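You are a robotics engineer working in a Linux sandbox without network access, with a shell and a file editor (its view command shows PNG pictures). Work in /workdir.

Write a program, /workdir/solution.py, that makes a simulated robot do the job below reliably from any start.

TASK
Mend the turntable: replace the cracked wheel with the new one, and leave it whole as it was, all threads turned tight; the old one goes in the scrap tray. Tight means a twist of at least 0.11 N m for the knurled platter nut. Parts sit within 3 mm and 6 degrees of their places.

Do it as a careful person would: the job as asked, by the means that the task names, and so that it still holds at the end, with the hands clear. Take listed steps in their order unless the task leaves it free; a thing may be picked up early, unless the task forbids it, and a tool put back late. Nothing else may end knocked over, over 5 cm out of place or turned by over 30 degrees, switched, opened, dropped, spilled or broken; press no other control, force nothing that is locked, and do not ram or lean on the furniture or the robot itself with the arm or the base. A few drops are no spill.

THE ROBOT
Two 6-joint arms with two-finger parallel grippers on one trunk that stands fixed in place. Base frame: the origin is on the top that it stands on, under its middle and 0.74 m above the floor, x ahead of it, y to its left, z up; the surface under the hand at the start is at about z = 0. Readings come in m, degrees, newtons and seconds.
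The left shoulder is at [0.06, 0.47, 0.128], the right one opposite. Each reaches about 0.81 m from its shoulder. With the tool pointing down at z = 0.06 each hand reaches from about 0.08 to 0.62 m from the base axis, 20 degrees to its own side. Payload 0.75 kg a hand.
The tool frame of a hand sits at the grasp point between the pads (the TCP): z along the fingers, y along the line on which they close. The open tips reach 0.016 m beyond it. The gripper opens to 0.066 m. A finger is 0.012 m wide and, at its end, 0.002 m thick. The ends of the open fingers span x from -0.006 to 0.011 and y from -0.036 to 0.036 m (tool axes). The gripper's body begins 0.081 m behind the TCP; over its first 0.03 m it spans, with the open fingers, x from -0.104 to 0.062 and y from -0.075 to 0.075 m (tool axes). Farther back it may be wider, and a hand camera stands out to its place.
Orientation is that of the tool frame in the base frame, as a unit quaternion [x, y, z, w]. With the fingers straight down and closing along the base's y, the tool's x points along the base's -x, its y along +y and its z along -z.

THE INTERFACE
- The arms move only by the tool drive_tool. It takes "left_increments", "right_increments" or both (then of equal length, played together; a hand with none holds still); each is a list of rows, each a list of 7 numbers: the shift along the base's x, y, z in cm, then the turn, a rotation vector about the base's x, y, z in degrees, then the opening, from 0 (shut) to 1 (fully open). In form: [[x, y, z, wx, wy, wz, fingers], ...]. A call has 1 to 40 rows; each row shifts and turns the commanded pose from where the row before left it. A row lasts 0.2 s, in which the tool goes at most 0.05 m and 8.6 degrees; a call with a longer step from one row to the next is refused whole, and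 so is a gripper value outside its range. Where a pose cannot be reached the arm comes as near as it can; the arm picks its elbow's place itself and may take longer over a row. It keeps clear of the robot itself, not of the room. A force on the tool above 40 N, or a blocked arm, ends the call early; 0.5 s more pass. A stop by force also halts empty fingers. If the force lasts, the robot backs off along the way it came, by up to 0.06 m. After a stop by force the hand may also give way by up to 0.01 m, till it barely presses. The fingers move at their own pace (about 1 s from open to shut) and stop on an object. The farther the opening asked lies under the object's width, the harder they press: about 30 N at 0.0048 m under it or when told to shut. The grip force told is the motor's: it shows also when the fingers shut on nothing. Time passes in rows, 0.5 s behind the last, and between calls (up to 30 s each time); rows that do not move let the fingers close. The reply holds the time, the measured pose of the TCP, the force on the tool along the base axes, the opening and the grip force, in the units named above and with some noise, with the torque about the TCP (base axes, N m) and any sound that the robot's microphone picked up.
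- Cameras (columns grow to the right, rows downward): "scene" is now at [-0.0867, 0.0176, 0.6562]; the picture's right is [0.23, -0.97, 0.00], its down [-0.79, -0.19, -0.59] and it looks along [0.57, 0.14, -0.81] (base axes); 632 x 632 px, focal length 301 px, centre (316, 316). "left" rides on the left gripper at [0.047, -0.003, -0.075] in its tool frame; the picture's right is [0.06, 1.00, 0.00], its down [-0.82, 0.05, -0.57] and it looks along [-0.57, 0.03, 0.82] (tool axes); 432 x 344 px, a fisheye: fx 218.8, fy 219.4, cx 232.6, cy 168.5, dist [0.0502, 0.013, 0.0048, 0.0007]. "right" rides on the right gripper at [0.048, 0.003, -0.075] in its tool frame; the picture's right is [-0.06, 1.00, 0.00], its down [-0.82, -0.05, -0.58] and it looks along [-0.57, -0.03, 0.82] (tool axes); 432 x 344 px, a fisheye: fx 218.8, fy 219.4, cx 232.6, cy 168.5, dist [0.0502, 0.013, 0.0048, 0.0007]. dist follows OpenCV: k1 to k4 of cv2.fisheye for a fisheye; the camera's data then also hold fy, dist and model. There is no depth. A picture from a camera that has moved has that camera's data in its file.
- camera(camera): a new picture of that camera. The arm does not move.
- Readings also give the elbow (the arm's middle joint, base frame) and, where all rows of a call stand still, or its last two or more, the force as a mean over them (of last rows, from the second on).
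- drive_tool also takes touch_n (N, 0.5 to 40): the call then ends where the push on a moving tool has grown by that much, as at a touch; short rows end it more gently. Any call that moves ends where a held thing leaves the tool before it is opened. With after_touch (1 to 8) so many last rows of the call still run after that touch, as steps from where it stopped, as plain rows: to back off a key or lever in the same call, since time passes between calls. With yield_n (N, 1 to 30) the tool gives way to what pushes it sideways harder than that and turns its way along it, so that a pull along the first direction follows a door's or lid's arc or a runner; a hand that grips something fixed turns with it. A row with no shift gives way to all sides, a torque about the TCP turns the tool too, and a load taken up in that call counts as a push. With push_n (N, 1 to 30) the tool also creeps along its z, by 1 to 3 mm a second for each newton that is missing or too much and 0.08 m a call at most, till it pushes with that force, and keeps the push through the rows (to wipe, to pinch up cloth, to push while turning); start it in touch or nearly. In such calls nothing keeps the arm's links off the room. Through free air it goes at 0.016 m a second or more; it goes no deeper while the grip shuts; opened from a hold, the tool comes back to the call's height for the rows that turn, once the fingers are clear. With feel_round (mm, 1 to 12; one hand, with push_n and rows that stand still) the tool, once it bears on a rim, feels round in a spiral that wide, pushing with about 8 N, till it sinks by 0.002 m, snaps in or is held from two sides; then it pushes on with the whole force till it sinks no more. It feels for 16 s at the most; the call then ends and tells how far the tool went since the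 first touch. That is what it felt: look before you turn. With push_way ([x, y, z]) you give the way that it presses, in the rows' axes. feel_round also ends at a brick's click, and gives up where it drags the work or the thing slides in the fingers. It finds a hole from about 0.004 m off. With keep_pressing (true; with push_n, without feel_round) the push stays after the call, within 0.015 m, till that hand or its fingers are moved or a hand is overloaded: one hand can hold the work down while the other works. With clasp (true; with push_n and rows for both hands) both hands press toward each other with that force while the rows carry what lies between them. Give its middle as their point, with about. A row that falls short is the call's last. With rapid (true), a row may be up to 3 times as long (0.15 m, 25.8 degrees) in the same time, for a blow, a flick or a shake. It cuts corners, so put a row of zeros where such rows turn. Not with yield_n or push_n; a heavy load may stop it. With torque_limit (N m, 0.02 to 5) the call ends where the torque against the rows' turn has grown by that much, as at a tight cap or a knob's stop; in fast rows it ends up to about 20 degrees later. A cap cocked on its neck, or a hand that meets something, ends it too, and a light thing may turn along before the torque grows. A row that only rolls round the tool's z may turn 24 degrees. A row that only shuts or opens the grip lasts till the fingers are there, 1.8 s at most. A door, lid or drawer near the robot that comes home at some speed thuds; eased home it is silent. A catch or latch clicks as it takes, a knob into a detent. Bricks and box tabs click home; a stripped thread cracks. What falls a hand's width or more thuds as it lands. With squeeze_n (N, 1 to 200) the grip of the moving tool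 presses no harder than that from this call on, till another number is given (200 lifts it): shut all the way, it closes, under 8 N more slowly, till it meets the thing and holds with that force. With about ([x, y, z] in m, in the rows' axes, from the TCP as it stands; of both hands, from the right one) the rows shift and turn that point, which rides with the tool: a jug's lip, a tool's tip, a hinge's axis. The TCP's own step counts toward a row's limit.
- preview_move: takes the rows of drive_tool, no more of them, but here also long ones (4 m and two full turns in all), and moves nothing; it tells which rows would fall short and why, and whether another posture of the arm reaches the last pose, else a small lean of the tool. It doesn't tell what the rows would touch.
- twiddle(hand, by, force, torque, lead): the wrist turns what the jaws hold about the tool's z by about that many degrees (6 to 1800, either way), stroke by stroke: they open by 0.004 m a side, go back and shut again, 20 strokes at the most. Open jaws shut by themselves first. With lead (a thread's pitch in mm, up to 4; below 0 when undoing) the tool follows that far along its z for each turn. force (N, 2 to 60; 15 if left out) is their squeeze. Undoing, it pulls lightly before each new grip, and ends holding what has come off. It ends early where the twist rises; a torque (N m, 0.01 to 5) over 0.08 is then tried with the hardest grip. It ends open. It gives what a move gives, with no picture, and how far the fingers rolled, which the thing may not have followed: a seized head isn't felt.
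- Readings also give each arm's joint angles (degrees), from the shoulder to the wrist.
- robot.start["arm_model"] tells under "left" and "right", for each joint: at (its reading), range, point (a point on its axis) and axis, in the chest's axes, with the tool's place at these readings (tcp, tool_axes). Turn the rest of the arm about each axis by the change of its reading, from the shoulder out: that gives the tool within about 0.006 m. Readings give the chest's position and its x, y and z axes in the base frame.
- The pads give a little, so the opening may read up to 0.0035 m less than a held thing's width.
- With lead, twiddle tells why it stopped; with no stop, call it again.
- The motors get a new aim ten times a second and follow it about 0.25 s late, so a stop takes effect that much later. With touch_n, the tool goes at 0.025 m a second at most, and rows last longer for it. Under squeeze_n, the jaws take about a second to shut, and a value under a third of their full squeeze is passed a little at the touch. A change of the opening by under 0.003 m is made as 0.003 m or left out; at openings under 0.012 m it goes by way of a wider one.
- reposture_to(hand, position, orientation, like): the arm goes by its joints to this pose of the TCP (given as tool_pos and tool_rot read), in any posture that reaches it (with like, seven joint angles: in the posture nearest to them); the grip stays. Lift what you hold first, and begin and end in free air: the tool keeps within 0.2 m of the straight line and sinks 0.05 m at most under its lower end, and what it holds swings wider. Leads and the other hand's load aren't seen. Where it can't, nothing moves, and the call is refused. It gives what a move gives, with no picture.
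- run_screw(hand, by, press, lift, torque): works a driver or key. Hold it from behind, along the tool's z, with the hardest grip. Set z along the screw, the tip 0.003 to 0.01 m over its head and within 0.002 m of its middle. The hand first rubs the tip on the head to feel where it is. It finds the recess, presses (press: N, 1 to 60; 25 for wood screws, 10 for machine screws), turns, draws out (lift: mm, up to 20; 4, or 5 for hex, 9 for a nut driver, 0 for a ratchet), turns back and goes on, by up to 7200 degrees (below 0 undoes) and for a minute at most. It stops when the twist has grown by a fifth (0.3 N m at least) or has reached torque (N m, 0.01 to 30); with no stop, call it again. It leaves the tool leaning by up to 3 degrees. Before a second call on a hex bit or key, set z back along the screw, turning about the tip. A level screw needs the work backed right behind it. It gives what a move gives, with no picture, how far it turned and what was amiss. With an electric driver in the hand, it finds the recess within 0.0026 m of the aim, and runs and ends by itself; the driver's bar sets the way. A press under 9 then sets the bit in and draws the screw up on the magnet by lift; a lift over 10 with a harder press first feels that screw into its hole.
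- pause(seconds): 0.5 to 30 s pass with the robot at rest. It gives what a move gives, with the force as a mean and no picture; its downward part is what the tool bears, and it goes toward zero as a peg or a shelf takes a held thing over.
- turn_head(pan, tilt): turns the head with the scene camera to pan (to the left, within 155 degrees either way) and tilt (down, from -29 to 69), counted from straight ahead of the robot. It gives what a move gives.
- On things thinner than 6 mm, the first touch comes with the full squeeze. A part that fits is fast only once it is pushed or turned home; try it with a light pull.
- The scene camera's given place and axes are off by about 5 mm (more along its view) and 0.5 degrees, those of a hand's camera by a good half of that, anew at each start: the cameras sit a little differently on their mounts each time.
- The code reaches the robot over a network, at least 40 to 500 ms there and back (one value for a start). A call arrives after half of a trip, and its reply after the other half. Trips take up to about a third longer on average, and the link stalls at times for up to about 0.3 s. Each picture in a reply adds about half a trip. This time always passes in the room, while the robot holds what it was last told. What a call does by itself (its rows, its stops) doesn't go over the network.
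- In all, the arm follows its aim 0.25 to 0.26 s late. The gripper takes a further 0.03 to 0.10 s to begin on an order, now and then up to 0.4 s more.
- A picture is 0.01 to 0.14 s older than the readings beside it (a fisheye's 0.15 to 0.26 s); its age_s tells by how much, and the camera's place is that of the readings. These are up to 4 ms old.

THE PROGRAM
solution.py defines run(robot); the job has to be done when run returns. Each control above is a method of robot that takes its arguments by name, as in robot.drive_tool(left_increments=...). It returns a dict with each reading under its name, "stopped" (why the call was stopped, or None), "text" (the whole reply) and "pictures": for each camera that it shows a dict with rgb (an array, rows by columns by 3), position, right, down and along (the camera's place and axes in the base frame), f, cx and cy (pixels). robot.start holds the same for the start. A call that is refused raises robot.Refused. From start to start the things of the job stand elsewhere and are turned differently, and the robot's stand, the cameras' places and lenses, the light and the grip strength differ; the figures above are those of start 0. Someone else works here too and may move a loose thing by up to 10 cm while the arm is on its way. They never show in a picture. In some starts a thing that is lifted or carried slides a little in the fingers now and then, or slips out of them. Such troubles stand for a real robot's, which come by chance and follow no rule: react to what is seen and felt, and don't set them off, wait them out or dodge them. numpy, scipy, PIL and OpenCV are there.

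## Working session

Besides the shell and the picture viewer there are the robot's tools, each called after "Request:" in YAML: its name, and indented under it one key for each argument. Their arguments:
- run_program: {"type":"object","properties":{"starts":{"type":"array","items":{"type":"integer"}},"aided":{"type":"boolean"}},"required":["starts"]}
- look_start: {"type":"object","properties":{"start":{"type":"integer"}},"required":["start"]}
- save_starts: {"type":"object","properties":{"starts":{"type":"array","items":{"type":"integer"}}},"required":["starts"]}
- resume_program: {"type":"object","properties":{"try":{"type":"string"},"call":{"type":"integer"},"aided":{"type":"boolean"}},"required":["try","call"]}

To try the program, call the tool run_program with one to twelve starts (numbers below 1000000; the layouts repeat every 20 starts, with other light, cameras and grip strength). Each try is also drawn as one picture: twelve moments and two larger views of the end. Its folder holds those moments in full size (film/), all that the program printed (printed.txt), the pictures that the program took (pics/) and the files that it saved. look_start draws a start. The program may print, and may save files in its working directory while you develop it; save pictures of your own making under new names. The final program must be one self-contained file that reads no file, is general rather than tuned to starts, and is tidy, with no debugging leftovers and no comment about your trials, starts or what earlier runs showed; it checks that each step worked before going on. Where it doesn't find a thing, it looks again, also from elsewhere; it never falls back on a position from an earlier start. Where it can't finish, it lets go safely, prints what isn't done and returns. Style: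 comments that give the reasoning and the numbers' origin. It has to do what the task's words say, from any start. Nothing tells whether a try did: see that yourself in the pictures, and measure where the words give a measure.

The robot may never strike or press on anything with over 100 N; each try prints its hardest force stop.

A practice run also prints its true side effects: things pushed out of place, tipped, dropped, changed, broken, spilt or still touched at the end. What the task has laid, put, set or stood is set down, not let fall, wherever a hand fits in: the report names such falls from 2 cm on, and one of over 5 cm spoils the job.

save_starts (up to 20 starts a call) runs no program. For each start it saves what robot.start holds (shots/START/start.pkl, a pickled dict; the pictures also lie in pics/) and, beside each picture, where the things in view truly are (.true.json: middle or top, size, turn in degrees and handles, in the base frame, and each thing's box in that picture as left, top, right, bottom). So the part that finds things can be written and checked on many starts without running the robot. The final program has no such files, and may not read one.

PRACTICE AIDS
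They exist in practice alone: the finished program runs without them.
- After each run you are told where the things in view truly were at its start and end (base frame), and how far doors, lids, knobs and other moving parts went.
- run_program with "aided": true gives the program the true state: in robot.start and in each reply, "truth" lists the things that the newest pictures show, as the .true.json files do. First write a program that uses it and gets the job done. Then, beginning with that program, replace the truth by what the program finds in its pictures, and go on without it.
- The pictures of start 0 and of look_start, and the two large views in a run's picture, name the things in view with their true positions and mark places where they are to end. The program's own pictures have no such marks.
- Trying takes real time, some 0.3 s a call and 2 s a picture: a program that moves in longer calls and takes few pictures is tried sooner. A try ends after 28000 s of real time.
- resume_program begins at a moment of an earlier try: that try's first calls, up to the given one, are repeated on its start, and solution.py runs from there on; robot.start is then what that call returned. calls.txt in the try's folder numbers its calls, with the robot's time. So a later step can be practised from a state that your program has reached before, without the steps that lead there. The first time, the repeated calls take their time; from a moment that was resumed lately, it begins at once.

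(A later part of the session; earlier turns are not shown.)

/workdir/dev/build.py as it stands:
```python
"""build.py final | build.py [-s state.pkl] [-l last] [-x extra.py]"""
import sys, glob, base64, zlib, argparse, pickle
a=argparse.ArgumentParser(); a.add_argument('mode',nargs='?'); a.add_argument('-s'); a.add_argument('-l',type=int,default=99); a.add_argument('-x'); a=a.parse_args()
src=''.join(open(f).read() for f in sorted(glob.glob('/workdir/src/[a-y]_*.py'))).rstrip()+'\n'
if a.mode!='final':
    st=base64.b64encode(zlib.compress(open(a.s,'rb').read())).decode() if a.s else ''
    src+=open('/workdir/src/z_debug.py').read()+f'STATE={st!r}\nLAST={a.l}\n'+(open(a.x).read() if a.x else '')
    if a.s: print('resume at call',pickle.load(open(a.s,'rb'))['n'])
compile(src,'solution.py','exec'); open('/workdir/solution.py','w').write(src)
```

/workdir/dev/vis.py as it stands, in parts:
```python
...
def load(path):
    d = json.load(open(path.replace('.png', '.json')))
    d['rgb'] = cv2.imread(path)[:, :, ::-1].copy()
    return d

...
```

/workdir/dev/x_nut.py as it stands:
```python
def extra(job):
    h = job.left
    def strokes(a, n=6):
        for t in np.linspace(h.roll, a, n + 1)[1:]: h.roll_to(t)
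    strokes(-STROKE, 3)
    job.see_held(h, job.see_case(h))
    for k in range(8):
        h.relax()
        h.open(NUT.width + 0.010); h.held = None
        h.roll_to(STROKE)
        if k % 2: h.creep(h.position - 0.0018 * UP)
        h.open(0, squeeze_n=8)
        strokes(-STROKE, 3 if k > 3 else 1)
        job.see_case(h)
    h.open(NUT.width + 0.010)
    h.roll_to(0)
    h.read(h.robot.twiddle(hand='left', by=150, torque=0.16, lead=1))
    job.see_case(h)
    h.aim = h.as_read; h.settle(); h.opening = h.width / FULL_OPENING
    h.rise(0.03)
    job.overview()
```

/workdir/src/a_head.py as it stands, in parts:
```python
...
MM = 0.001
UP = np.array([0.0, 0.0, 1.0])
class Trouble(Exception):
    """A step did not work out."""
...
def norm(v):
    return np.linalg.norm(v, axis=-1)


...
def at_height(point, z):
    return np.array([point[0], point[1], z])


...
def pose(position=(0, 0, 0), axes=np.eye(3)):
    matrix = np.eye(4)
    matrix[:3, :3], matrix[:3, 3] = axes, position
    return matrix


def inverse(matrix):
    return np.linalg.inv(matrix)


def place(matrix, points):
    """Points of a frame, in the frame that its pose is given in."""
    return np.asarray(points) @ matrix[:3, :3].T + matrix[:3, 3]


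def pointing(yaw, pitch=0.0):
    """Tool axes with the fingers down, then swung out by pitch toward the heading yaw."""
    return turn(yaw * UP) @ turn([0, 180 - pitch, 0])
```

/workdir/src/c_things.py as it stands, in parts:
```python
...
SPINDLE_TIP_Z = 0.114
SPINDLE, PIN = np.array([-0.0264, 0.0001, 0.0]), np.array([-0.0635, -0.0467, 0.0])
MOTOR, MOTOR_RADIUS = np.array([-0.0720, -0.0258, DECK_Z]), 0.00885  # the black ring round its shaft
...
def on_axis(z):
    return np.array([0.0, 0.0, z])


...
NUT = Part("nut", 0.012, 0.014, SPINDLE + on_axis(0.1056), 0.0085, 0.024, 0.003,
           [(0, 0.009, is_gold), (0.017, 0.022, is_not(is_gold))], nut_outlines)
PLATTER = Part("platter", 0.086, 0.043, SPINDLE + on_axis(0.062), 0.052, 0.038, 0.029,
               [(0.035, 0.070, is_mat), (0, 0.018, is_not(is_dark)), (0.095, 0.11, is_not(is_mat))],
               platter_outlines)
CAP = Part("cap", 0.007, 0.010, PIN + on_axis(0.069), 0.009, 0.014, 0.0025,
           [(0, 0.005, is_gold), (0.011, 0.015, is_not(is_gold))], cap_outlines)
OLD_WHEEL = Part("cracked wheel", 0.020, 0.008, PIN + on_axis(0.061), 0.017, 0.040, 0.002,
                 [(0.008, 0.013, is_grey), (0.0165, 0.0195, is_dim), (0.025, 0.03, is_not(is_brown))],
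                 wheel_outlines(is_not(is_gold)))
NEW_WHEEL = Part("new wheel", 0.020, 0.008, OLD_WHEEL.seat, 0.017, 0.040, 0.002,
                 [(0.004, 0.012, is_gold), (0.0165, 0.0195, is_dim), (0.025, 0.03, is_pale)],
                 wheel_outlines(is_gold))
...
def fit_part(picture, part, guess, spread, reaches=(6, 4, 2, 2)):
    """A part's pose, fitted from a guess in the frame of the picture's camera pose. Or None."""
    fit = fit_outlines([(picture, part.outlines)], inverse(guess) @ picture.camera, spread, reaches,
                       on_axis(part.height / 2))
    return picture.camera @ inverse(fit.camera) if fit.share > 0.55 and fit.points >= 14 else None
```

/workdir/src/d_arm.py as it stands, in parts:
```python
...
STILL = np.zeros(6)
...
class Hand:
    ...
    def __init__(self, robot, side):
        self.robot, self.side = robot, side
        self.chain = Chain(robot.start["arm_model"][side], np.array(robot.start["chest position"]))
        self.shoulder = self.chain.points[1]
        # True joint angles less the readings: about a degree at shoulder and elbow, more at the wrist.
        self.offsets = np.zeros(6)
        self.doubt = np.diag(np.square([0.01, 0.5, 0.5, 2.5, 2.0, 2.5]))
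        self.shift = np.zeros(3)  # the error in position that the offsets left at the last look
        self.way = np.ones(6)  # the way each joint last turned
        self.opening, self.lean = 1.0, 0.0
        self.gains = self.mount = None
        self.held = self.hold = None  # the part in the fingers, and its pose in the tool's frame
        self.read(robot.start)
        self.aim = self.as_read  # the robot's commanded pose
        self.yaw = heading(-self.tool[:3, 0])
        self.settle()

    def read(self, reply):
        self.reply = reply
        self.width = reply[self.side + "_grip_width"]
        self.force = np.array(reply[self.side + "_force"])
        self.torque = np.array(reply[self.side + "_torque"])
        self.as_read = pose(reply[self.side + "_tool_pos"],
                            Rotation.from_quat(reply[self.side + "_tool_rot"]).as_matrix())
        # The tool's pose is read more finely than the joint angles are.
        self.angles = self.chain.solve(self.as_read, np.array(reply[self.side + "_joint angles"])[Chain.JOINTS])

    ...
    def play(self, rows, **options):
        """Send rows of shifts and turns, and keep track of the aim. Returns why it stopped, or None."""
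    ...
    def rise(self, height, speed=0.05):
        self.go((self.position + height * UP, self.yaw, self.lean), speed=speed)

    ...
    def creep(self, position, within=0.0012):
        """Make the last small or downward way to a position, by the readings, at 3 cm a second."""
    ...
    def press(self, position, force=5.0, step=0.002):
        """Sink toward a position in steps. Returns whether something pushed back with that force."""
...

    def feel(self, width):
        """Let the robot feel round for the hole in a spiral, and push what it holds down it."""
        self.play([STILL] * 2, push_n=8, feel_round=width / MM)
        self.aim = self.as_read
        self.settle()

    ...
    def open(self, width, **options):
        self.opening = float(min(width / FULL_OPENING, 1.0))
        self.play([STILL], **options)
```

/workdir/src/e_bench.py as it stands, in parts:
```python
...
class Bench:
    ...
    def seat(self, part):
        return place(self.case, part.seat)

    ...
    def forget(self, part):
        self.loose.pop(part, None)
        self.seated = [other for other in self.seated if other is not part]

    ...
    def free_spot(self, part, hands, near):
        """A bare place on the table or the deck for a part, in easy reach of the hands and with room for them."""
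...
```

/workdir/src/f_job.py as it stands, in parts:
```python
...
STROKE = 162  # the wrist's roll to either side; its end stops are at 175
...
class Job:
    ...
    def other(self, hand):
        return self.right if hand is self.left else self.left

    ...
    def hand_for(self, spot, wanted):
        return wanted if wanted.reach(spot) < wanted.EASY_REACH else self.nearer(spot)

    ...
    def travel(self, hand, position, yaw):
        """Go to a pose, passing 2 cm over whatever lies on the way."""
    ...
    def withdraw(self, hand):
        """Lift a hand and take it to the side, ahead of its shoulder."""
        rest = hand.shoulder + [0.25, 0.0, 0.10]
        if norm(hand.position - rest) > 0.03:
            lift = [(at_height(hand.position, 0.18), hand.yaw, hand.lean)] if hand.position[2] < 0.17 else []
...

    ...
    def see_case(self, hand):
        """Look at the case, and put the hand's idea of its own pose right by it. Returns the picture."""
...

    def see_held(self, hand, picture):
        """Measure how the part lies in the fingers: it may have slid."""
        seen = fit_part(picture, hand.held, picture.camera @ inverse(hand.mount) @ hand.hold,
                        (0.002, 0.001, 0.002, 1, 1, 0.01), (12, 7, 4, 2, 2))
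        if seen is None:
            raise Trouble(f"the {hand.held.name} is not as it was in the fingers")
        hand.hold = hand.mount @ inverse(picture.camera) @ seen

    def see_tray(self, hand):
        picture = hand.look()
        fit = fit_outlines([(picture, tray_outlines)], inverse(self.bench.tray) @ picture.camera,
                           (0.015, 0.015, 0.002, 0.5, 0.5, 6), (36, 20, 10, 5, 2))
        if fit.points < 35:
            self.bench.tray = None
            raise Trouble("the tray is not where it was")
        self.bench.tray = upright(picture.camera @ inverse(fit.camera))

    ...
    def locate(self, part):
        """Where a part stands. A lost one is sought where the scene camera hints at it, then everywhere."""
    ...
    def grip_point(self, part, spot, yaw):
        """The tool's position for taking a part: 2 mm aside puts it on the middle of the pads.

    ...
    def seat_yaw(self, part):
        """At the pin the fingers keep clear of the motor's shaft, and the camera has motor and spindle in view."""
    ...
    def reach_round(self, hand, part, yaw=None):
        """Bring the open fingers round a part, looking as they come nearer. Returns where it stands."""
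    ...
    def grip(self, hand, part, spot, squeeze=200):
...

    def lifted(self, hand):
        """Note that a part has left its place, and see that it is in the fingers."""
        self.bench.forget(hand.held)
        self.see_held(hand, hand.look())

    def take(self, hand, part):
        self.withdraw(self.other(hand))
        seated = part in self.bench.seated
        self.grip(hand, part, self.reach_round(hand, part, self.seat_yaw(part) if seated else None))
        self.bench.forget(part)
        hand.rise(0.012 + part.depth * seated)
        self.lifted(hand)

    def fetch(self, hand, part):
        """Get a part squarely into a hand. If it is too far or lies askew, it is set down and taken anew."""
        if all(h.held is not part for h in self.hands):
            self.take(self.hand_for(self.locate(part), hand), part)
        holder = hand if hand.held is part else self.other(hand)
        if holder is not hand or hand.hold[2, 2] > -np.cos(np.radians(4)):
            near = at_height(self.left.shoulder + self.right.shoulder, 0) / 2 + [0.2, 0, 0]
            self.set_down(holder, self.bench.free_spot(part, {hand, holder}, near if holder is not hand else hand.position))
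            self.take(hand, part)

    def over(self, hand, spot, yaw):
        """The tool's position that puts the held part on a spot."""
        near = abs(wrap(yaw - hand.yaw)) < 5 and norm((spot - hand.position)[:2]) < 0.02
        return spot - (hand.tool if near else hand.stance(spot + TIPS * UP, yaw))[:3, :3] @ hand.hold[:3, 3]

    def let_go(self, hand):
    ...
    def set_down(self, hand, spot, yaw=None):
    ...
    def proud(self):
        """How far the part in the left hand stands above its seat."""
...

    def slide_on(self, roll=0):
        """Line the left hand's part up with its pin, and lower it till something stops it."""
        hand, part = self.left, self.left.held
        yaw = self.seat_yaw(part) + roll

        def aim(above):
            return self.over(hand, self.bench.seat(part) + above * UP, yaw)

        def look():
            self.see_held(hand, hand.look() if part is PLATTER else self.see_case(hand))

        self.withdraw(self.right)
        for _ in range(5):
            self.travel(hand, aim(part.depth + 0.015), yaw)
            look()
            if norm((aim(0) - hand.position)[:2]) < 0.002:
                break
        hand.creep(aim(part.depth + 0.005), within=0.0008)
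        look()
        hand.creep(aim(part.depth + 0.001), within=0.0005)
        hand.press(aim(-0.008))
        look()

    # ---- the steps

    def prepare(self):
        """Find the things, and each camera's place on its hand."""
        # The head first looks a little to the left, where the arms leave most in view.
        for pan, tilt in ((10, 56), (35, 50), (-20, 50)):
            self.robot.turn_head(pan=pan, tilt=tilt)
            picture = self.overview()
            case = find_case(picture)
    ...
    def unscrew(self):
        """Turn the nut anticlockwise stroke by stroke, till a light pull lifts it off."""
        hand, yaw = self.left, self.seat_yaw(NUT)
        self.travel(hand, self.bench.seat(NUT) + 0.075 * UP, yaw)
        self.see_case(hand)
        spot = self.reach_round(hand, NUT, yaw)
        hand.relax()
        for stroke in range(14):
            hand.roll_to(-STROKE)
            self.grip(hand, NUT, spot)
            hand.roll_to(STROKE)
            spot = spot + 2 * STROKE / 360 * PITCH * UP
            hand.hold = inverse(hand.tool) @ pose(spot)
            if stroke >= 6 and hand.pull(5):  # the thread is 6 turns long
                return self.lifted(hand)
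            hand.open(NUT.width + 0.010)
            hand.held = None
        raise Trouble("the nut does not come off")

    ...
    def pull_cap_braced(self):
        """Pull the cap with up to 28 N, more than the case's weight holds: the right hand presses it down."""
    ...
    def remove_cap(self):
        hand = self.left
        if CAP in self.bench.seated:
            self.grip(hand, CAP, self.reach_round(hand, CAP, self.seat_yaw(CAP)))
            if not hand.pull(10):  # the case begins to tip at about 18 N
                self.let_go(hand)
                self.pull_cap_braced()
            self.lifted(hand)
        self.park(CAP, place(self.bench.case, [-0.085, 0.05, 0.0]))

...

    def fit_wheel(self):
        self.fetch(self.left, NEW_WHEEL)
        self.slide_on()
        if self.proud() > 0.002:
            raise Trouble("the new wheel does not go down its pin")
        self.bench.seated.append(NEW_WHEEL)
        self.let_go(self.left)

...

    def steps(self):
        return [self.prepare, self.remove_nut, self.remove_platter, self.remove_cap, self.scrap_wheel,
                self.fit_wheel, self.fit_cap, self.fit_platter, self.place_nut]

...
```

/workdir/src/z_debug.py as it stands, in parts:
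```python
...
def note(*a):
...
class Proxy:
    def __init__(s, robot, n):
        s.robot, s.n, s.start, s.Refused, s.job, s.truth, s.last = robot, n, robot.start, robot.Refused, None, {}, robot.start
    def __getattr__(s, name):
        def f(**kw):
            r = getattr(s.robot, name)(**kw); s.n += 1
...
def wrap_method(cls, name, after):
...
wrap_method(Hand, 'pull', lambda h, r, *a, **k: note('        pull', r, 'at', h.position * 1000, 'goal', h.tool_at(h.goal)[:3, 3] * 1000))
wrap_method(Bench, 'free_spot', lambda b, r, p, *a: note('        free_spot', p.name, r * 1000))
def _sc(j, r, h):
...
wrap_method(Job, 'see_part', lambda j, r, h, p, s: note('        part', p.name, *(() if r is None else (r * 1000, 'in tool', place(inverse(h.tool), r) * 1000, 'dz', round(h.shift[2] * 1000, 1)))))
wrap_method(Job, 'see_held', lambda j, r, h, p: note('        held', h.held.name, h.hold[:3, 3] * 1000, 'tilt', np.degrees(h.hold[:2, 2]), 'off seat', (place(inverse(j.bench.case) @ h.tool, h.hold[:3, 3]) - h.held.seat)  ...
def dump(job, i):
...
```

```bash
cd /workdir; sed -E 's/ +/ /g' runs/013_start17/trace.txt | grep -E -A0 "##|held|press True|feel|keys|relax|anchor|rise" | sed -n '6,200p' | cut -c1-520
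```

```text
 234 399.0 R set_down/let_go/relax n=3 p=[219.5 9.1 19.1] F=[-1.3, -5.2, -1.2] Tz=0.02 w=38.1 q6=-0.6 
--
 236 401.7 R let_go/rise/go n=6 p=[218.7 9.6 37.5] F=[0.2, 2.7, -3.6] Tz=-0.04 w=56.3 q6=-0.6 
--
 250 427.0 L take/rise/go n=4 p=[228. -7.9 23.8] F=[0.2, -0.3, -5.1] Tz=-0.06 w=38.8 q6=5.1 
--
 held new wheel [ 4.64 0.01 16.99] tilt [-0. 1.] off seat [312.48 -59.32 -51.07]
## offset (0, 0)
--
 held new wheel [ 4.48 -0.01 17.25] tilt [1.06 0.76] off seat [-0.55 -0.49 30.02]
--
 held new wheel [ 4.46 -0.04 17.46] tilt [1.15 0.62] off seat [-0.44 0.11 21.76]
--
 press True at [204.52 313.91 91.51] goal [203.98 315.2 90.1 ]
--
 held new wheel [ 4.47 -0.03 17.41] tilt [1.08 0.6 ] off seat [ 1.76 0.07 13.3 ]
--
 held new wheel [ 4.47 -0.01 17.43] tilt [1.14 0.71] off seat [ 1.84 0.1 13.3 ]
 266 456.0 L _run_module_as_main/extra/feel n=2 p=[197. 313.5 77. ] F=[1.2, -1.6, 2.0] Tz=-0.01 w=38.8 q6=-112.7 {'push_n': 8, 'feel_round': 3.0} stopped in row 2 (left hand): it sank and bears again, or is held from two sides; the commanded pose is now the measured one ['the left tool went since the first touch: [-0.0016, 0.0021, -0.014]', 'stopped in row 2 (left hand): it sank and bears again, or is held from two sides; the commanded pose is now the measured one']
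keys ['stopped', 'text', 'time', 'the left tool went since the first touch', 'chest position', 'chest axes', 'head pan, tilt', 'stopped in row 2 (left hand)', 'truth', 'pictures']
--
 held new wheel [ 4.55 -0.02 17.2 ] tilt [1.02 0.86] off seat [-0.25 -0.8 -1.48]
 268 457.4 L _run_module_as_main/extra/relax n=3 p=[197. 313.2 77.8] F=[1.8, -1.6, -1.4] Tz=-0.03 w=38.8 q6=-112.7 
 269 459.4 L extra/rise/go n=7 p=[197.1 312.5 111.3] F=[-0.4, -0.4, -5.1] Tz=-0.01 w=38.8 q6=-112.7 
 270 460.2 L _run_module_as_main/extra/anchor n=0 p=[197.3 312.3 112.5] F=[2.8, -4.3, 0.0] Tz=-0.01 w=38.8 q6=-112.7 
## offset (-0.8, -0.5)
--
 held new wheel [ 4.45 -0.01 17.27] tilt [1.78 0.9 ] off seat [-2.08 1.16 30.98]
--
 held new wheel [ 4.39 -0.01 17.37] tilt [2.16 0.94] off seat [-0.63 -0.15 30.89]
--
 held new wheel [ 4.38 -0.01 17.45] tilt [2.06 0.87] off seat [ 0.24 -0.75 22.76]
--
 press True at [203.91 315.39 90.68] goal [203.34 315.93 89.11]
--
 held new wheel [ 4.42 -0.06 17.47] tilt [1.77 0.59] off seat [ 0.62 0.15 12.26]
--
 held new wheel [ 4.47 -0.07 17.39] tilt [1.53 0.42] off seat [-0.21 -0.3 12.39]
 285 490.9 L _run_module_as_main/extra/feel n=2 p=[196.3 314.7 76.3] F=[-1.5, 1.9, 11.4] Tz=-0.03 w=38.8 q6=-112.7 {'push_n': 8, 'feel_round': 3.0} ['the left tool went since the first touch: [-0.0014, 0.0014, -0.0006]']
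keys ['stopped', 'text', 'time', 'the left tool went since the first touch', 'chest position', 'chest axes', 'head pan, tilt', 'truth', 'pictures']
--
 held new wheel [ 4.4 -0.01 16.67] tilt [2.5 0.26] off seat [-0.45 -0.68 -0.9 ]
 287 492.2 L _run_module_as_main/extra/relax n=3 p=[196.3 314.6 76.4] F=[-1.2, 1.7, 4.9] Tz=-0.02 w=38.8 q6=-112.8 
 288 494.2 L extra/rise/go n=7 p=[194.4 316.8 105. ] F=[1.1, -0.7, -4.0] Tz=0.0 w=38.8 q6=-113.1 
 289 495.0 L _run_module_as_main/extra/anchor n=0 p=[195.1 315.6 108.2] F=[1.6, -0.3, -3.1] Tz=0.05 w=38.8 q6=-113.1 
## offset (1.5, 0)
--
 held new wheel [ 4.17 0.03 16.87] tilt [3.27 0.07] off seat [-0.65 2.24 32.74]
--
 held new wheel [ 4.12 0.05 16.98] tilt [ 3.73 -0.01] off seat [-0.32 -1.47 31.76]
--
 held new wheel [ 4.1 0.04 17.12] tilt [ 3.87 -0.05] off seat [ 0.23 -0.48 22.84]
--
 press True at [205.05 313.29 91.11] goal [204.43 313.81 88.55]
--
 held new wheel [ 4.16 0. 17.05] tilt [ 3.89 -0.07] off seat [ 0.98 0.11 13.2 ]
--
 held new wheel [ 4.15 -0. 17.08] tilt [ 3.96 -0.09] off seat [ 2.5 0.12 13.22]
 304 520.3 L _run_module_as_main/extra/feel n=2 p=[196.7 314.8 76.5] F=[0.0, -0.1, 4.0] Tz=0.02 w=38.8 q6=-113.3 {'push_n': 8, 'feel_round': 3.0} stopped in row 2 (left hand): it sank and bears again, or is held from two sides; the commanded pose is now the measured one ['the left tool went since the first touch: [-0.0013, 0.0025, -0.014]', 'stopped in row 2 (left hand): it sank and bears again, or is held from two sides; the commanded pose is now the measured one']
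keys ['stopped', 'text', 'time', 'the left tool went since the first touch', 'chest position', 'chest axes', 'head pan, tilt', 'stopped in row 2 (left hand)', 'truth', 'pictures']
--
 held new wheel [ 4.18 -0.02 16.55] tilt [ 4.2 -0.14] off seat [-0.1 -0.61 -1.09]
 306 521.7 L _run_module_as_main/extra/relax n=3 p=[196.4 315.1 76.6] F=[0.9, -1.2, -4.9] Tz=0.03 w=38.8 q6=-113.3 
 307 523.7 L extra/rise/go n=7 p=[196.4 313.9 110.8] F=[0.1, -0.9, -4.4] Tz=-0.04 w=38.8 q6=-112.6 
 308 524.5 L _run_module_as_main/extra/anchor n=0 p=[196.6 313.7 111. ] F=[3.1, -2.5, 0.6] Tz=-0.02 w=38.8 q6=-112.6 
## offset (-2, 0)
--
 held new wheel [ 3.95 0.02 16.76] tilt [ 5.17 -0.41] off seat [-2.47 0.61 30.86]
--
 held new wheel [ 3.87 0. 16.92] tilt [ 5.7 -0.55] off seat [-0.24 -0.08 30.36]
--
 held new wheel [ 3.89 0.02 17.01] tilt [ 5.8 -0.5] off seat [ 0.43 -0.04 21.27]
--
 press True at [203.49 317.52 91.27] goal [203.77 317.28 88.93]
--
 held new wheel [ 3.9 0.01 16.98] tilt [ 5.68 -0.52] off seat [ 0.34 -0.23 13.16]
--
 held new wheel [ 3.9 0.03 16.99] tilt [ 5.6 -0.5] off seat [-1.62 -0.26 13.13]
 325 542.7 L _run_module_as_main/extra/feel n=2 p=[196.6 314.6 76.6] F=[1.4, -0.9, 2.8] Tz=-0.03 w=38.8 q6=-112.9 {'push_n': 8, 'feel_round': 3.0} stopped in row 2 (left hand): it sank and bears again, or is held from two sides; the commanded pose is now the measured one ['the left tool went since the first touch: [0.0, -0.0012, -0.014]', 'stopped in row 2 (left hand): it sank and bears again, or is held from two sides; the commanded pose is now the measured one']
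keys ['stopped', 'text', 'time', 'the left tool went since the first touch', 'chest position', 'chest axes', 'head pan, tilt', 'stopped in row 2 (left hand)', 'truth', 'pictures']
--
 held new wheel [ 4. 0.01 16.76] tilt [ 5.18 -0.4 ] off seat [-0.5 -0.56 -1.18]
 327 544.2 L _run_module_as_main/extra/relax n=3 p=[196.4 314.7 76.8] F=[0.0, -0.6, -3.9] Tz=-0.08 w=38.8 q6=-112.8 
 328 546.2 L extra/rise/go n=7 p=[196.7 313.8 109.8] F=[0.8, -0.2, -4.6] Tz=-0.04 w=38.8 q6=-113.3 
 329 547.0 L _run_module_as_main/extra/anchor n=0 p=[196.4 313.9 110.3] F=[2.8, -3.0, -1.6] Tz=-0.05 w=38.8 q6=-113.3 
## offset (0, 1.5)
--
 held new wheel [ 3.88 0.02 16.89] tilt [ 5.65 -0.5 ] off seat [-1.83 0.49 31.97]
--
 held new wheel [ 3.85 0.03 17.08] tilt [ 5.79 -0.51] off seat [-0.08 -0.41 21.6 ]
--
 press True at [206.78 315.64 90.97] goal [205.92 315.77 90.45]
--
 held new wheel [ 3.91 0.01 16.96] tilt [ 5.58 -0.49] off seat [ 0.96 0.54 13.1 ]
--
 held new wheel [ 3.91 -0.01 16.97] tilt [ 5.53 -0.42] off seat [ 1.04 2.1 13.13]
 340 567.6 L _run_module_as_main/extra/feel n=2 p=[196.7 315.2 76.4] F=[1.6, -0.6, 1.9] Tz=-0.01 w=38.8 q6=-115.0 {'push_n': 8, 'feel_round': 3.0} stopped in row 2 (left hand): it sank and bears again, or is held from two sides; the commanded pose is now the measured one ['the left tool went since the first touch: [-0.0031, 0.0013, -0.0139]', 'stopped in row 2 (left hand): it sank and bears again, or is held from two sides; the commanded pose is now the measured one']
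keys ['stopped', 'text', 'time', 'the left tool went since the first touch', 'chest position', 'chest axes', 'head pan, tilt', 'stopped in row 2 (left hand)', 'truth', 'pictures']
--
 held new wheel [ 4.04 -0.01 16.68] tilt [ 4.91 -0.36] off seat [-0.38 -0.54 -1.48]
 342 569.0 L _run_module_as_main/extra/relax n=3 p=[196.7 315.1 76.8] F=[-0.5, 0.5, -5.0] Tz=-0.05 w=38.8 q6=-114.9 
 343 571.0 L extra/rise/go n=7 p=[197.5 313.8 110.4] F=[0.6, -1.2, -4.6] Tz=0.03 w=38.8 q6=-113.1 
 344 571.8 L _run_module_as_main/extra/anchor n=0 p=[197.5 314.3 110.5] F=[1.5, -1.5, -0.6] Tz=0.01 w=38.8 q6=-113.2 
## offset (0, -2)
--
 held new wheel [ 3.86 0.03 16.91] tilt [ 5.3 -0.53] off seat [-2.14 -0.39 30.92]
--
 held new wheel [ 3.83 0.03 16.95] tilt [ 5.59 -0.63] off seat [ 1.17 0.31 32.74]
--
 held new wheel [ 3.85 0.06 16.69] tilt [ 6.1 -0.74] off seat [ 0.36 0.04 22.52]
--
 press True at [203.79 315.32 90.13] goal [202.67 314.84 87.92]
--
 held new wheel [ 3.86 0. 16.98] tilt [ 5.75 -0.54] off seat [ 0.28 1.05 12.39]
--
 held new wheel [ 3.91 -0. 16.91] tilt [ 5.61 -0.5 ] off seat [ 0.22 -0.83 12.36]
 360 588.6 L _run_module_as_main/extra/feel n=2 p=[196.5 314.3 76.4] F=[1.2, -0.1, 0.7] Tz=0.02 w=38.8 q6=-112.4 {'push_n': 8, 'feel_round': 3.0} stopped in row 2 (left hand): it sank and bears again, or is held from two sides; the commanded pose is now the measured one ['the left tool went since the first touch: [-0.0003, 0.0001, -0.013]', 'stopped in row 2 (left hand): it sank and bears again, or is held from two sides; the commanded pose is now the measured one']
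keys ['stopped', 'text', 'time', 'the left tool went since the first touch', 'chest position', 'chest axes', 'head pan, tilt', 'stopped in row 2 (left hand)', 'truth', 'pictures']
--
 held new wheel [ 4. 0.01 16.76] tilt [ 5.12 -0.51] off seat [ 0.08 -0.96 -1.4 ]
 362 590.1 L _run_module_as_main/extra/relax n=3 p=[196.3 314.5 76.7] F=[1.4, -1.6, -3.6] Tz=0.0 w=38.8 q6=-112.4 
 363 592.1 L extra/rise/go n=7 p=[196.7 314. 109.6] F=[1.2, -1.4, -4.8] Tz=-0.01 w=38.8 q6=-113.5 
 364 592.9 L _run_module_as_main/extra/anchor n=0 p=[196.8 314. 110.1] F=[1.9, -2.6, -2.0] Tz=0.02 w=38.8 q6=-113.5 
## offset (2, 2)
--
 held new wheel [ 3.87 0.07 16.7 ] tilt [ 5.74 -0.72] off seat [-0.67 1.21 31.26]
--
 held new wheel [ 3.86 0.04 16.96] tilt [ 5.7 -0.7] off seat [ 0.18 0.37 22.55]
--
 press True at [207.16 312.77 90.98] goal [206.79 313.98 87.92]
--
 held new wheel [ 3.88 0.03 16.94] tilt [ 5.44 -0.51] off seat [ 1.55 -0.03 13.16]
--
 held new wheel [ 3.93 0.01 16.85] tilt [ 5.12 -0.47] off seat [ 3.58 2.04 13.24]
 380 622.8 L _run_module_as_main/extra/feel n=2 p=[195.8 308.4 90.5] F=[-1.3, -3.3, 15.5] Tz=-0.03 w=38.8 q6=-112.0 {'push_n': 8, 'feel_round': 3.0} ['the left tool went since the first touch: [-0.0043, -0.0032, 0.0002]']
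keys ['stopped', 'text', 'time', 'the left tool went since the first touch', 'chest position', 'chest axes', 'head pan, tilt', 'truth', 'pictures']
--
 held new wheel [ 3.74 0.1 16.35] tilt [ 5.79 -0.44] off seat [ 5.99 -3.11 13.65]
 382 624.2 L _run_module_as_main/extra/relax n=3 p=[195.8 308.5 90.6] F=[2.5, -4.4, 3.8] Tz=-0.04 w=38.8 q6=-112.1 
 383 626.2 L extra/rise/go n=7 p=[194.2 313.3 118.6] F=[0.4, -2.1, -4.0] Tz=0.01 w=38.8 q6=-112.1 
 384 627.0 L _run_module_as_main/extra/anchor n=0 p=[194.7 311. 121.4] F=[0.6, -0.6, -2.7] Tz=-0.02 w=38.8 q6=-111.5 
```

```bash
cd /workdir && python3 - <<'EOF'
s=open('src/c_things.py').read()
s=s.replace("np.array([-0.0635, -0.0467, 0.0])","np.array([-0.0637, -0.0471, 0.0])")
s=s.replace("PIN + on_axis(0.069), 0.009,","PIN + on_axis(0.069), 0.006,")
s=s.replace("PIN + on_axis(0.061), 0.017,","PIN + on_axis(0.061), 0.014,").replace("OLD_WHEEL.seat, 0.017,","OLD_WHEEL.seat, 0.014,")
open('src/c_things.py','w').write(s)

s=open('src/d_arm.py').read()
s=s.replace('''    def feel(self, width):
        """Let the robot feel round for the hole in a spiral, and push what it holds down it."""
        self.play([STILL] * 2, push_n=8, feel_round=width / MM)
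''','''    def feel(self, width, force):
        """Let the robot feel round for the hole in a spiral, and push what it holds down it."""
        self.play([STILL] * 2, push_n=force, feel_round=width / MM)
''')
s=s.replace('''        self.reply = reply
''','''        self.reply = reply
        self.sounds += reply.get("heard", "")
''')
s=s.replace('''        self.gains = self.mount = None
''','''        self.sounds = ""  # what the microphone has picked up during this hand's moves
        self.gains = self.mount = None
''')
open('src/d_arm.py','w').write(s)

s=open('src/f_job.py').read()
a=s.index('    def see_held('); b=s.index('    def see_tray(')
s=s[:a]+'''    def see_held(self, hand, picture):
        """Measure how the part lies in the fingers, since it may slide. Returns whether it lies square."""
        part = hand.held
        if hand.width < part.width / 2:
            raise Trouble(f"the {part.name} has slipped out of the fingers")
        tool = picture.camera @ inverse(hand.mount)
        guess = pose(place(tool, hand.hold[:3, 3]), tool[:3, :3] @ pointing(0, -hand.lean))
        seen = fit_part(picture, part, guess, (0.002, 0.001, 0.002, 1, 2, 0.01), (12, 7, 4, 2, 2))
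        if seen is not None:
            hand.hold = inverse(tool) @ seen
        return seen is not None and hand.hold[2, 2] < -np.cos(np.radians(5))

'''+s[b:]
a=s.index('    def lifted('); b=s.index('    def over(')
s=s[:a]+'''    def take(self, hand, part):
        self.withdraw(self.other(hand))
        seated = part in self.bench.seated
        self.grip(hand, part, self.reach_round(hand, part, self.seat_yaw(part) if seated else None))
        self.bench.forget(part)
        hand.rise(0.012 + part.depth * seated)

    def fetch(self, hand, part):
        """Get a part squarely into a hand. If it is too far or lies askew, it is set down and taken anew."""
        for _ in range(3):
            if all(h.held is not part for h in self.hands):
                self.take(self.hand_for(self.locate(part), hand), part)
            holder = hand if hand.held is part else self.other(hand)
            if self.see_held(holder, holder.look()) and holder is hand:
                return
            between_arms = at_height(self.left.shoulder + self.right.shoulder, 0) / 2 + [0.2, 0, 0]
            near = hand.position if holder is hand else between_arms
            self.set_down(holder, self.bench.free_spot(part, {hand, holder}, near))
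        raise Trouble(f"the {part.name} does not lie square in the fingers")

'''+s[b:]
a=s.index('    def slide_on('); b=s.index('    # ---- the steps')
s=s[:a]+'''    def slide_on(self, roll=0):
        """Line the left hand's part up with its pin, and lower it till something stops it."""
        hand, part = self.left, self.left.held
        yaw = self.seat_yaw(part) + roll

        def aim(above):
            return self.over(hand, self.bench.seat(part) + above * UP, yaw)

        def look():
            # The platter hides the case from the camera; the cap does not show against the brass wheel.
            picture = hand.look() if part is PLATTER else self.see_case(hand)
            if part is not CAP and not self.see_held(hand, picture):
                raise Trouble(f"the {part.name} has turned in the fingers")

        self.withdraw(self.right)
        for _ in range(5):
            self.travel(hand, aim(part.depth + 0.015), yaw)
            look()
            if norm((aim(0) - hand.position)[:2]) < 0.002:
                break
        hand.creep(aim(part.depth + 0.005), within=0.0008)
        look()
        hand.creep(aim(part.depth + 0.001), within=0.0005)
        hand.press(aim(-0.008))

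'''+s[b:]
s=s.replace('''                return self.lifted(hand)
''','''                return self.bench.forget(NUT)
''')
s=s.replace('''                self.pull_cap_braced()
            self.lifted(hand)
''','''                self.pull_cap_braced()
            self.bench.forget(CAP)
''')
a=s.index('    def fit_wheel('); b=s.index('    def steps(')
s=s[:a]+'''    def fit_loosely(self, part):
        """Put the part in the left hand on its pin, and let go of it."""
        self.slide_on()
        if self.proud() > 0.002:
            self.left.feel(0.003, 8)
        if self.proud() > 0.003:
            raise Trouble(f"the {part.name} does not go down its pin")
        self.bench.seated.append(part)
        self.let_go(self.left)

    def fit_wheel(self):
        self.fetch(self.left, NEW_WHEEL)
        self.fit_loosely(NEW_WHEEL)

    def fit_cap(self):
        hand = self.left
        self.fetch(hand, CAP)
        self.slide_on()
        hand.sounds = ""
        hand.feel(0.003, 26)
        if "snap" not in hand.sounds:
            raise Trouble("the cap does not snap on")
        self.bench.seated.append(CAP)
        self.let_go(hand)

    def fit_platter(self):
        hand = self.left
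        spot = self.bench.seat(PLATTER) + (PLATTER.depth + 0.015) * UP
        for _ in range(2):
            self.travel(hand, self.grip_point(PLATTER, spot, self.seat_yaw(PLATTER)), self.seat_yaw(PLATTER))
            self.see_case(hand)
        shift = hand.shift.copy()
        self.fetch(hand, PLATTER)
        hand.shift = shift
        self.fit_loosely(PLATTER)

    def place_nut(self):
        self.fetch(self.left, NUT)
        self.slide_on(STROKE)

'''+s[b:]
open('src/f_job.py','w').write(s)
s=open('src/z_debug.py').read()
s=s.replace("note('        held', h.held.name,","note('        held', r, h.held.name,")
s=s.replace("wrap_method(Bench, 'free_spot'","wrap_method(Job, 'proud', lambda j, r: note('        proud', round(r * 1000, 1)))\nwrap_method(Bench, 'free_spot'")
s=s.replace("            s.last = r\n","            s.last = r\n            if 'heard' in r['text']: note('        HEARD', repr(r.get('heard')))\n")
open('src/z_debug.py','w').write(s)
EOF
grep -n "def pointing" -A4 src/a_head.py; python3 - <<'EOF'
exec(open('/workdir/dev/load.py').read())
print(pointing(30)@pointing(0)); print(pointing(30,10)@pointing(0,-10)); print(pointing(30,10)@pointing(0,10).T)
EOF
```

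```text
79:def pointing(yaw, pitch=0.0):
80-    """Tool axes with the fingers down, then swung out by pitch toward the heading yaw."""
81-    return turn(yaw * UP) @ turn([0, 180 - pitch, 0])
82-
[[ 0.87 -0.5  -0.  ]
 [ 0.5   0.87 -0.  ]
 [ 0.    0.    1.  ]]
[[ 0.87 -0.5   0.  ]
 [ 0.5   0.87  0.  ]
 [-0.    0.    1.  ]]
[[ 0.87 -0.5  -0.  ]
 [ 0.5   0.87  0.  ]
 [ 0.    0.    1.  ]]
```

```bash
cd /workdir && python3 - <<'EOF'
s=open('src/f_job.py').read()
a=s.index('        guess = pose(place(tool, hand.hold'); b=s.index('    def see_tray(')
s=s[:a]+'''        seen = fit_part(picture, part, tool @ hand.hold, (0.002, 0.001, 0.002, 1, 2, 0.01), (12, 7, 4, 2, 2))
        if seen is None:
            return False
        seen = inverse(tool) @ seen
        hand.hold[:3, 3] = seen[:3, 3]
        return seen[2, 2] < -np.cos(np.radians(5))

'''+s[b:]
open('src/f_job.py','w').write(s)
s=open('src/z_debug.py').read()
s=s.replace("wrap_method(Job, 'see_held'","""_fp = fit_part
LASTFIT = [None]
def fit_part(picture, *a, **k):
    r = _fp(picture, *a, **k); LASTFIT[0] = None if r is None else inverse(picture.camera) @ r; return r
wrap_method(Job, 'see_held'""").replace("np.degrees(h.hold[:2, 2])","None if LASTFIT[0] is None else np.degrees((h.mount @ LASTFIT[0])[:2, 2])")
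open('src/z_debug.py','w').write(s)
EOF
python3 dev/build.py -x dev/x_nut.py
```

```text
(no output)
```

Request:
run_program:
  starts: [0,5,8,16,17,18,3,6]
  aided: true

```text
start 0: the program ran to its end; ended at 971 s after 520 calls; force stops 0; side effects: singles platter is still touched; picture: runs/014_start0/film.png
truly, at the start (base frame, m): turntable case middle [0.259, 0.189, 0.057], turned -43.0 degrees; new wheel middle [0.234, -0.153, 0.004], turned 145.0 degrees; platter middle [0.24, 0.206, 0.084], turned -43.0 degrees; knurled platter nut middle [0.24, 0.206, 0.113], turned -43.0 degrees; scrap tray top [0.419, -0.113, 0.004], turned -56.0 degrees; scrap tray middle [0.419, -0.113, 0.011], turned -56.0 degrees; service leaflet middle [0.666, 0.122, 0.133], turned -104.0 degrees
truly, at the end (base frame, m): turntable case middle [0.259, 0.189, 0.057], turned -43.0 degrees; platter middle [0.24, 0.206, 0.084], turned -74.0 degrees; knurled platter nut middle [0.24, 0.206, 0.113], turned -106.0 degrees; cracked wheel middle [0.418, -0.112, 0.008], turned -10.0 degrees; scrap tray top [0.42, -0.112, 0.004], turned -56.0 degrees; scrap tray middle [0.42, -0.112, 0.011], turned -56.0 degrees; service leaflet middle [0.666, 0.122, 0.133], turned -104.0 degrees
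trouble 6 304 the cap does not snap on
trouble 6 322 the cap does not snap on
trouble 7 366 stopped in row 9 (left hand): the held thing left the tool; the commanded pose is now the 
FAILED Trouble('the left hand has met something on its way down')

start 5: the program ran to its end; ended at 691 s after 440 calls; force stops 0; side effects: singles nut is still touched; picture: runs/014_start5/film.png
truly, at the start (base frame, m): turntable case middle [0.26, 0.121, 0.057], turned -85.0 degrees; new wheel middle [0.261, -0.193, 0.004], turned -26.0 degrees; platter middle [0.257, 0.147, 0.084], turned -85.0 degrees; knurled platter nut middle [0.257, 0.147, 0.113], turned -85.0 degrees; scrap tray top [0.431, -0.101, 0.004], turned -90.0 degrees; scrap tray middle [0.431, -0.101, 0.011], turned -90.0 degrees; service leaflet middle [0.651, 0.155, 0.133], turned -82.0 degrees
truly, at the end (base frame, m): turntable case middle [0.27, 0.11, 0.057], turned -87.0 degrees; platter middle [0.268, 0.136, 0.084], turned -71.0 degrees; knurled platter nut middle [0.269, 0.136, 0.113], turned -13.0 degrees; cracked wheel middle [0.429, -0.102, 0.008], turned -43.0 degrees; scrap tray top [0.433, -0.1, 0.004], turned -91.0 degrees; scrap tray middle [0.433, -0.1, 0.011], turned -91.0 degrees; service leaflet middle [0.651, 0.155, 0.133], turned -82.0 degrees
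FAILED Trouble('the left hand has met something on its way down')

start 8: the program ran to its end; ended at 866 s after 493 calls; force stops 0; side effects: singles platter is still touched; picture: runs/014_start8/film.png
truly, at the start (base frame, m): turntable case middle [0.27, 0.054, 0.057], turned -142.0 degrees; new wheel middle [0.263, -0.293, 0.004], turned -149.0 degrees; platter middle [0.291, 0.07, 0.084], turned -142.0 degrees; knurled platter nut middle [0.291, 0.07, 0.113], turned -142.0 degrees; scrap tray top [0.378, -0.281, 0.004], turned -71.0 degrees; scrap tray middle [0.378, -0.281, 0.011], turned -71.0 degrees; service leaflet middle [0.591, 0.052, 0.133], turned -92.0 degrees
truly, at the end (base frame, m): turntable case middle [0.269, 0.057, 0.057], turned -141.0 degrees; platter middle [0.287, 0.073, 0.15], turned -143.0 degrees; knurled platter nut middle [0.303, 0.278, 0.007], turned 108.0 degrees; cracked wheel middle [0.377, -0.278, 0.008], turned -84.0 degrees; scrap tray top [0.378, -0.281, 0.004], turned -71.0 degrees; scrap tray middle [0.378, -0.281, 0.011], turned -71.0 degrees; service leaflet middle [0.591, 0.052, 0.133], turned -92.0 degrees
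trouble 1 34 the fingers missed the nut
trouble 5 308 the turntable is not where it was
trouble 6 376 the cap does not snap on
trouble 6 399 the cap does not snap on
trouble 7 471 the platter does not go down its pin
trouble 7 481 the turntable is not where it was
trouble 7 491 the turntable is not where it was
FAILED Trouble('the turntable is not where it was')

start 16: the program ran to its end; ended at 708 s after 413 calls; force stops 0; side effects: none; picture: runs/014_start16/film.png
truly, at the start (base frame, m): turntable case middle [0.18, 0.015, 0.057], turned -95.0 degrees; new wheel middle [0.123, -0.186, 0.004], turned 3.0 degrees; platter middle [0.182, 0.041, 0.084], turned -95.0 degrees; knurled platter nut middle [0.182, 0.041, 0.113], turned -95.0 degrees; scrap tray top [0.301, -0.26, 0.004], turned 111.0 degrees; service leaflet middle [0.45, 0.112, 0.133], turned -103.0 degrees; scrap tray middle [0.301, -0.26, 0.011], turned 111.0 degrees
truly, at the end (base frame, m): turntable case middle [0.18, -0.014, 0.057], turned -94.0 degrees; platter middle [0.182, 0.012, 0.084], turned -77.0 degrees; knurled platter nut middle [0.182, 0.012, 0.113], turned -19.0 degrees; cracked wheel middle [0.301, -0.255, 0.008], turned 125.0 degrees; scrap tray top [0.301, -0.26, 0.004], turned 111.0 degrees; scrap tray middle [0.301, -0.26, 0.011], turned 111.0 degrees; service leaflet middle [0.45, 0.112, 0.133], turned -103.0 degrees
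END 413

start 17: the program ran to its end; ended at 702 s after 434 calls; force stops 0; side effects: singles platter is still touched; picture: runs/014_start17/film.png
truly, at the start (base frame, m): turntable case middle [0.263, 0.265, 0.057], turned -75.0 degrees; new wheel middle [0.403, -0.009, 0.004], turned -168.0 degrees; platter middle [0.257, 0.29, 0.084], turned -75.0 degrees; knurled platter nut middle [0.257, 0.29, 0.113], turned -75.0 degrees; scrap tray top [0.281, -0.121, 0.004], turned -77.0 degrees; service leaflet middle [0.562, 0.21, 0.133], turned -85.0 degrees; scrap tray middle [0.281, -0.121, 0.011], turned -77.0 degrees
truly, at the end (base frame, m): turntable case middle [0.263, 0.265, 0.057], turned -75.0 degrees; platter middle [0.257, 0.29, 0.084], turned -72.0 degrees; knurled platter nut middle [0.257, 0.29, 0.113], turned -142.0 degrees; cracked wheel middle [0.279, -0.118, 0.008], turned -36.0 degrees; scrap tray top [0.281, -0.121, 0.004], turned -77.0 degrees; service leaflet middle [0.562, 0.21, 0.133], turned -85.0 degrees; scrap tray middle [0.281, -0.121, 0.011], turned -77.0 degrees
FAILED Trouble('the left hand has met something on its way down')

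start 18: the program ran to its end; ended at 585 s after 363 calls; force stops 0; side effects: singles nut is still touched; picture: runs/014_start18/film.png
truly, at the start (base frame, m): turntable case middle [0.248, 0.111, 0.057], turned -65.0 degrees; new wheel middle [0.445, 0.053, 0.004], turned 56.0 degrees; platter middle [0.237, 0.135, 0.084], turned -65.0 degrees; knurled platter nut middle [0.237, 0.135, 0.113], turned -65.0 degrees; scrap tray top [0.357, -0.174, 0.004], turned -112.0 degrees; scrap tray middle [0.357, -0.174, 0.011], turned -112.0 degrees; service leaflet middle [0.64, 0.113, 0.133], turned -98.0 degrees
truly, at the end (base frame, m): turntable case middle [0.234, 0.123, 0.057], turned -64.0 degrees; platter middle [0.223, 0.147, 0.084], turned 114.0 degrees; knurled platter nut middle [0.223, 0.146, 0.114], turned 47.0 degrees; cracked wheel middle [0.354, -0.173, 0.008], turned -86.0 degrees; scrap tray top [0.357, -0.174, 0.004], turned -112.0 degrees; scrap tray middle [0.357, -0.174, 0.011], turned -112.0 degrees; service leaflet middle [0.64, 0.113, 0.133], turned -98.0 degrees
FAILED Trouble('the left hand has met something on its way down')

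start 3: the program ran to its end; ended at 870 s after 500 calls; force stops 0; side effects: none; picture: runs/014_start3/film.png
truly, at the start (base frame, m): turntable case middle [0.389, 0.087, 0.057], turned -84.0 degrees; new wheel middle [0.175, -0.154, 0.004], turned 60.0 degrees; platter middle [0.387, 0.113, 0.084], turned -84.0 degrees; knurled platter nut middle [0.387, 0.113, 0.113], turned -84.0 degrees; scrap tray top [0.356, -0.166, 0.004], turned -31.0 degrees; scrap tray middle [0.356, -0.166, 0.011], turned -31.0 degrees; service leaflet middle [0.662, 0.108, 0.133], turned -86.0 degrees
truly, at the end (base frame, m): turntable case middle [0.403, 0.076, 0.057], turned -86.0 degrees; platter middle [0.4, 0.102, 0.084], turned -80.0 degrees; knurled platter nut middle [0.401, 0.102, 0.113], turned -3.0 degrees; cracked wheel middle [0.355, -0.168, 0.008], turned -42.0 degrees; scrap tray top [0.356, -0.166, 0.004], turned -31.0 degrees; scrap tray middle [0.356, -0.166, 0.011], turned -31.0 degrees
END 500

start 6: the program ran to its end; ended at 442 s after 269 calls; force stops 0; side effects: none; picture: runs/014_start6/film.png
truly, at the start (base frame, m): turntable case middle [0.295, 0.064, 0.057], turned -94.0 degrees; new wheel middle [0.162, -0.176, 0.004], turned 48.0 degrees; platter middle [0.297, 0.09, 0.084], turned -94.0 degrees; knurled platter nut middle [0.297, 0.09, 0.113], turned -94.0 degrees; scrap tray top [0.325, -0.198, 0.004], turned -64.0 degrees; scrap tray middle [0.325, -0.198, 0.011], turned -64.0 degrees; service leaflet middle [0.602, -0.111, 0.133], turned -90.0 degrees
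truly, at the end (base frame, m): turntable case middle [0.295, 0.064, 0.057], turned -94.0 degrees; new wheel middle [0.241, 0.038, 0.062], turned 48.0 degrees; platter middle [0.33, 0.463, 0.022], turned -37.0 degrees; wheel cap middle [0.348, 0.149, 0.063], turned 44.0 degrees; knurled platter nut middle [0.294, 0.276, 0.007], turned 156.0 degrees; cracked wheel middle [0.327, -0.196, 0.008], turned -40.0 degrees; scrap tray top [0.325, -0.198, 0.004], turned -64.0 degrees; scrap tray middle [0.325, -0.198, 0.011], turned -64.0 degrees; service leaflet middle [0.602, -0.111, 0.133], turned -90.0 degrees
trouble 5 229 the new wheel is not where it was
trouble 5 250 the new wheel is not where it was
trouble 5 267 the new wheel is not where it was
FAILED Trouble('the new wheel is not where it was')
```

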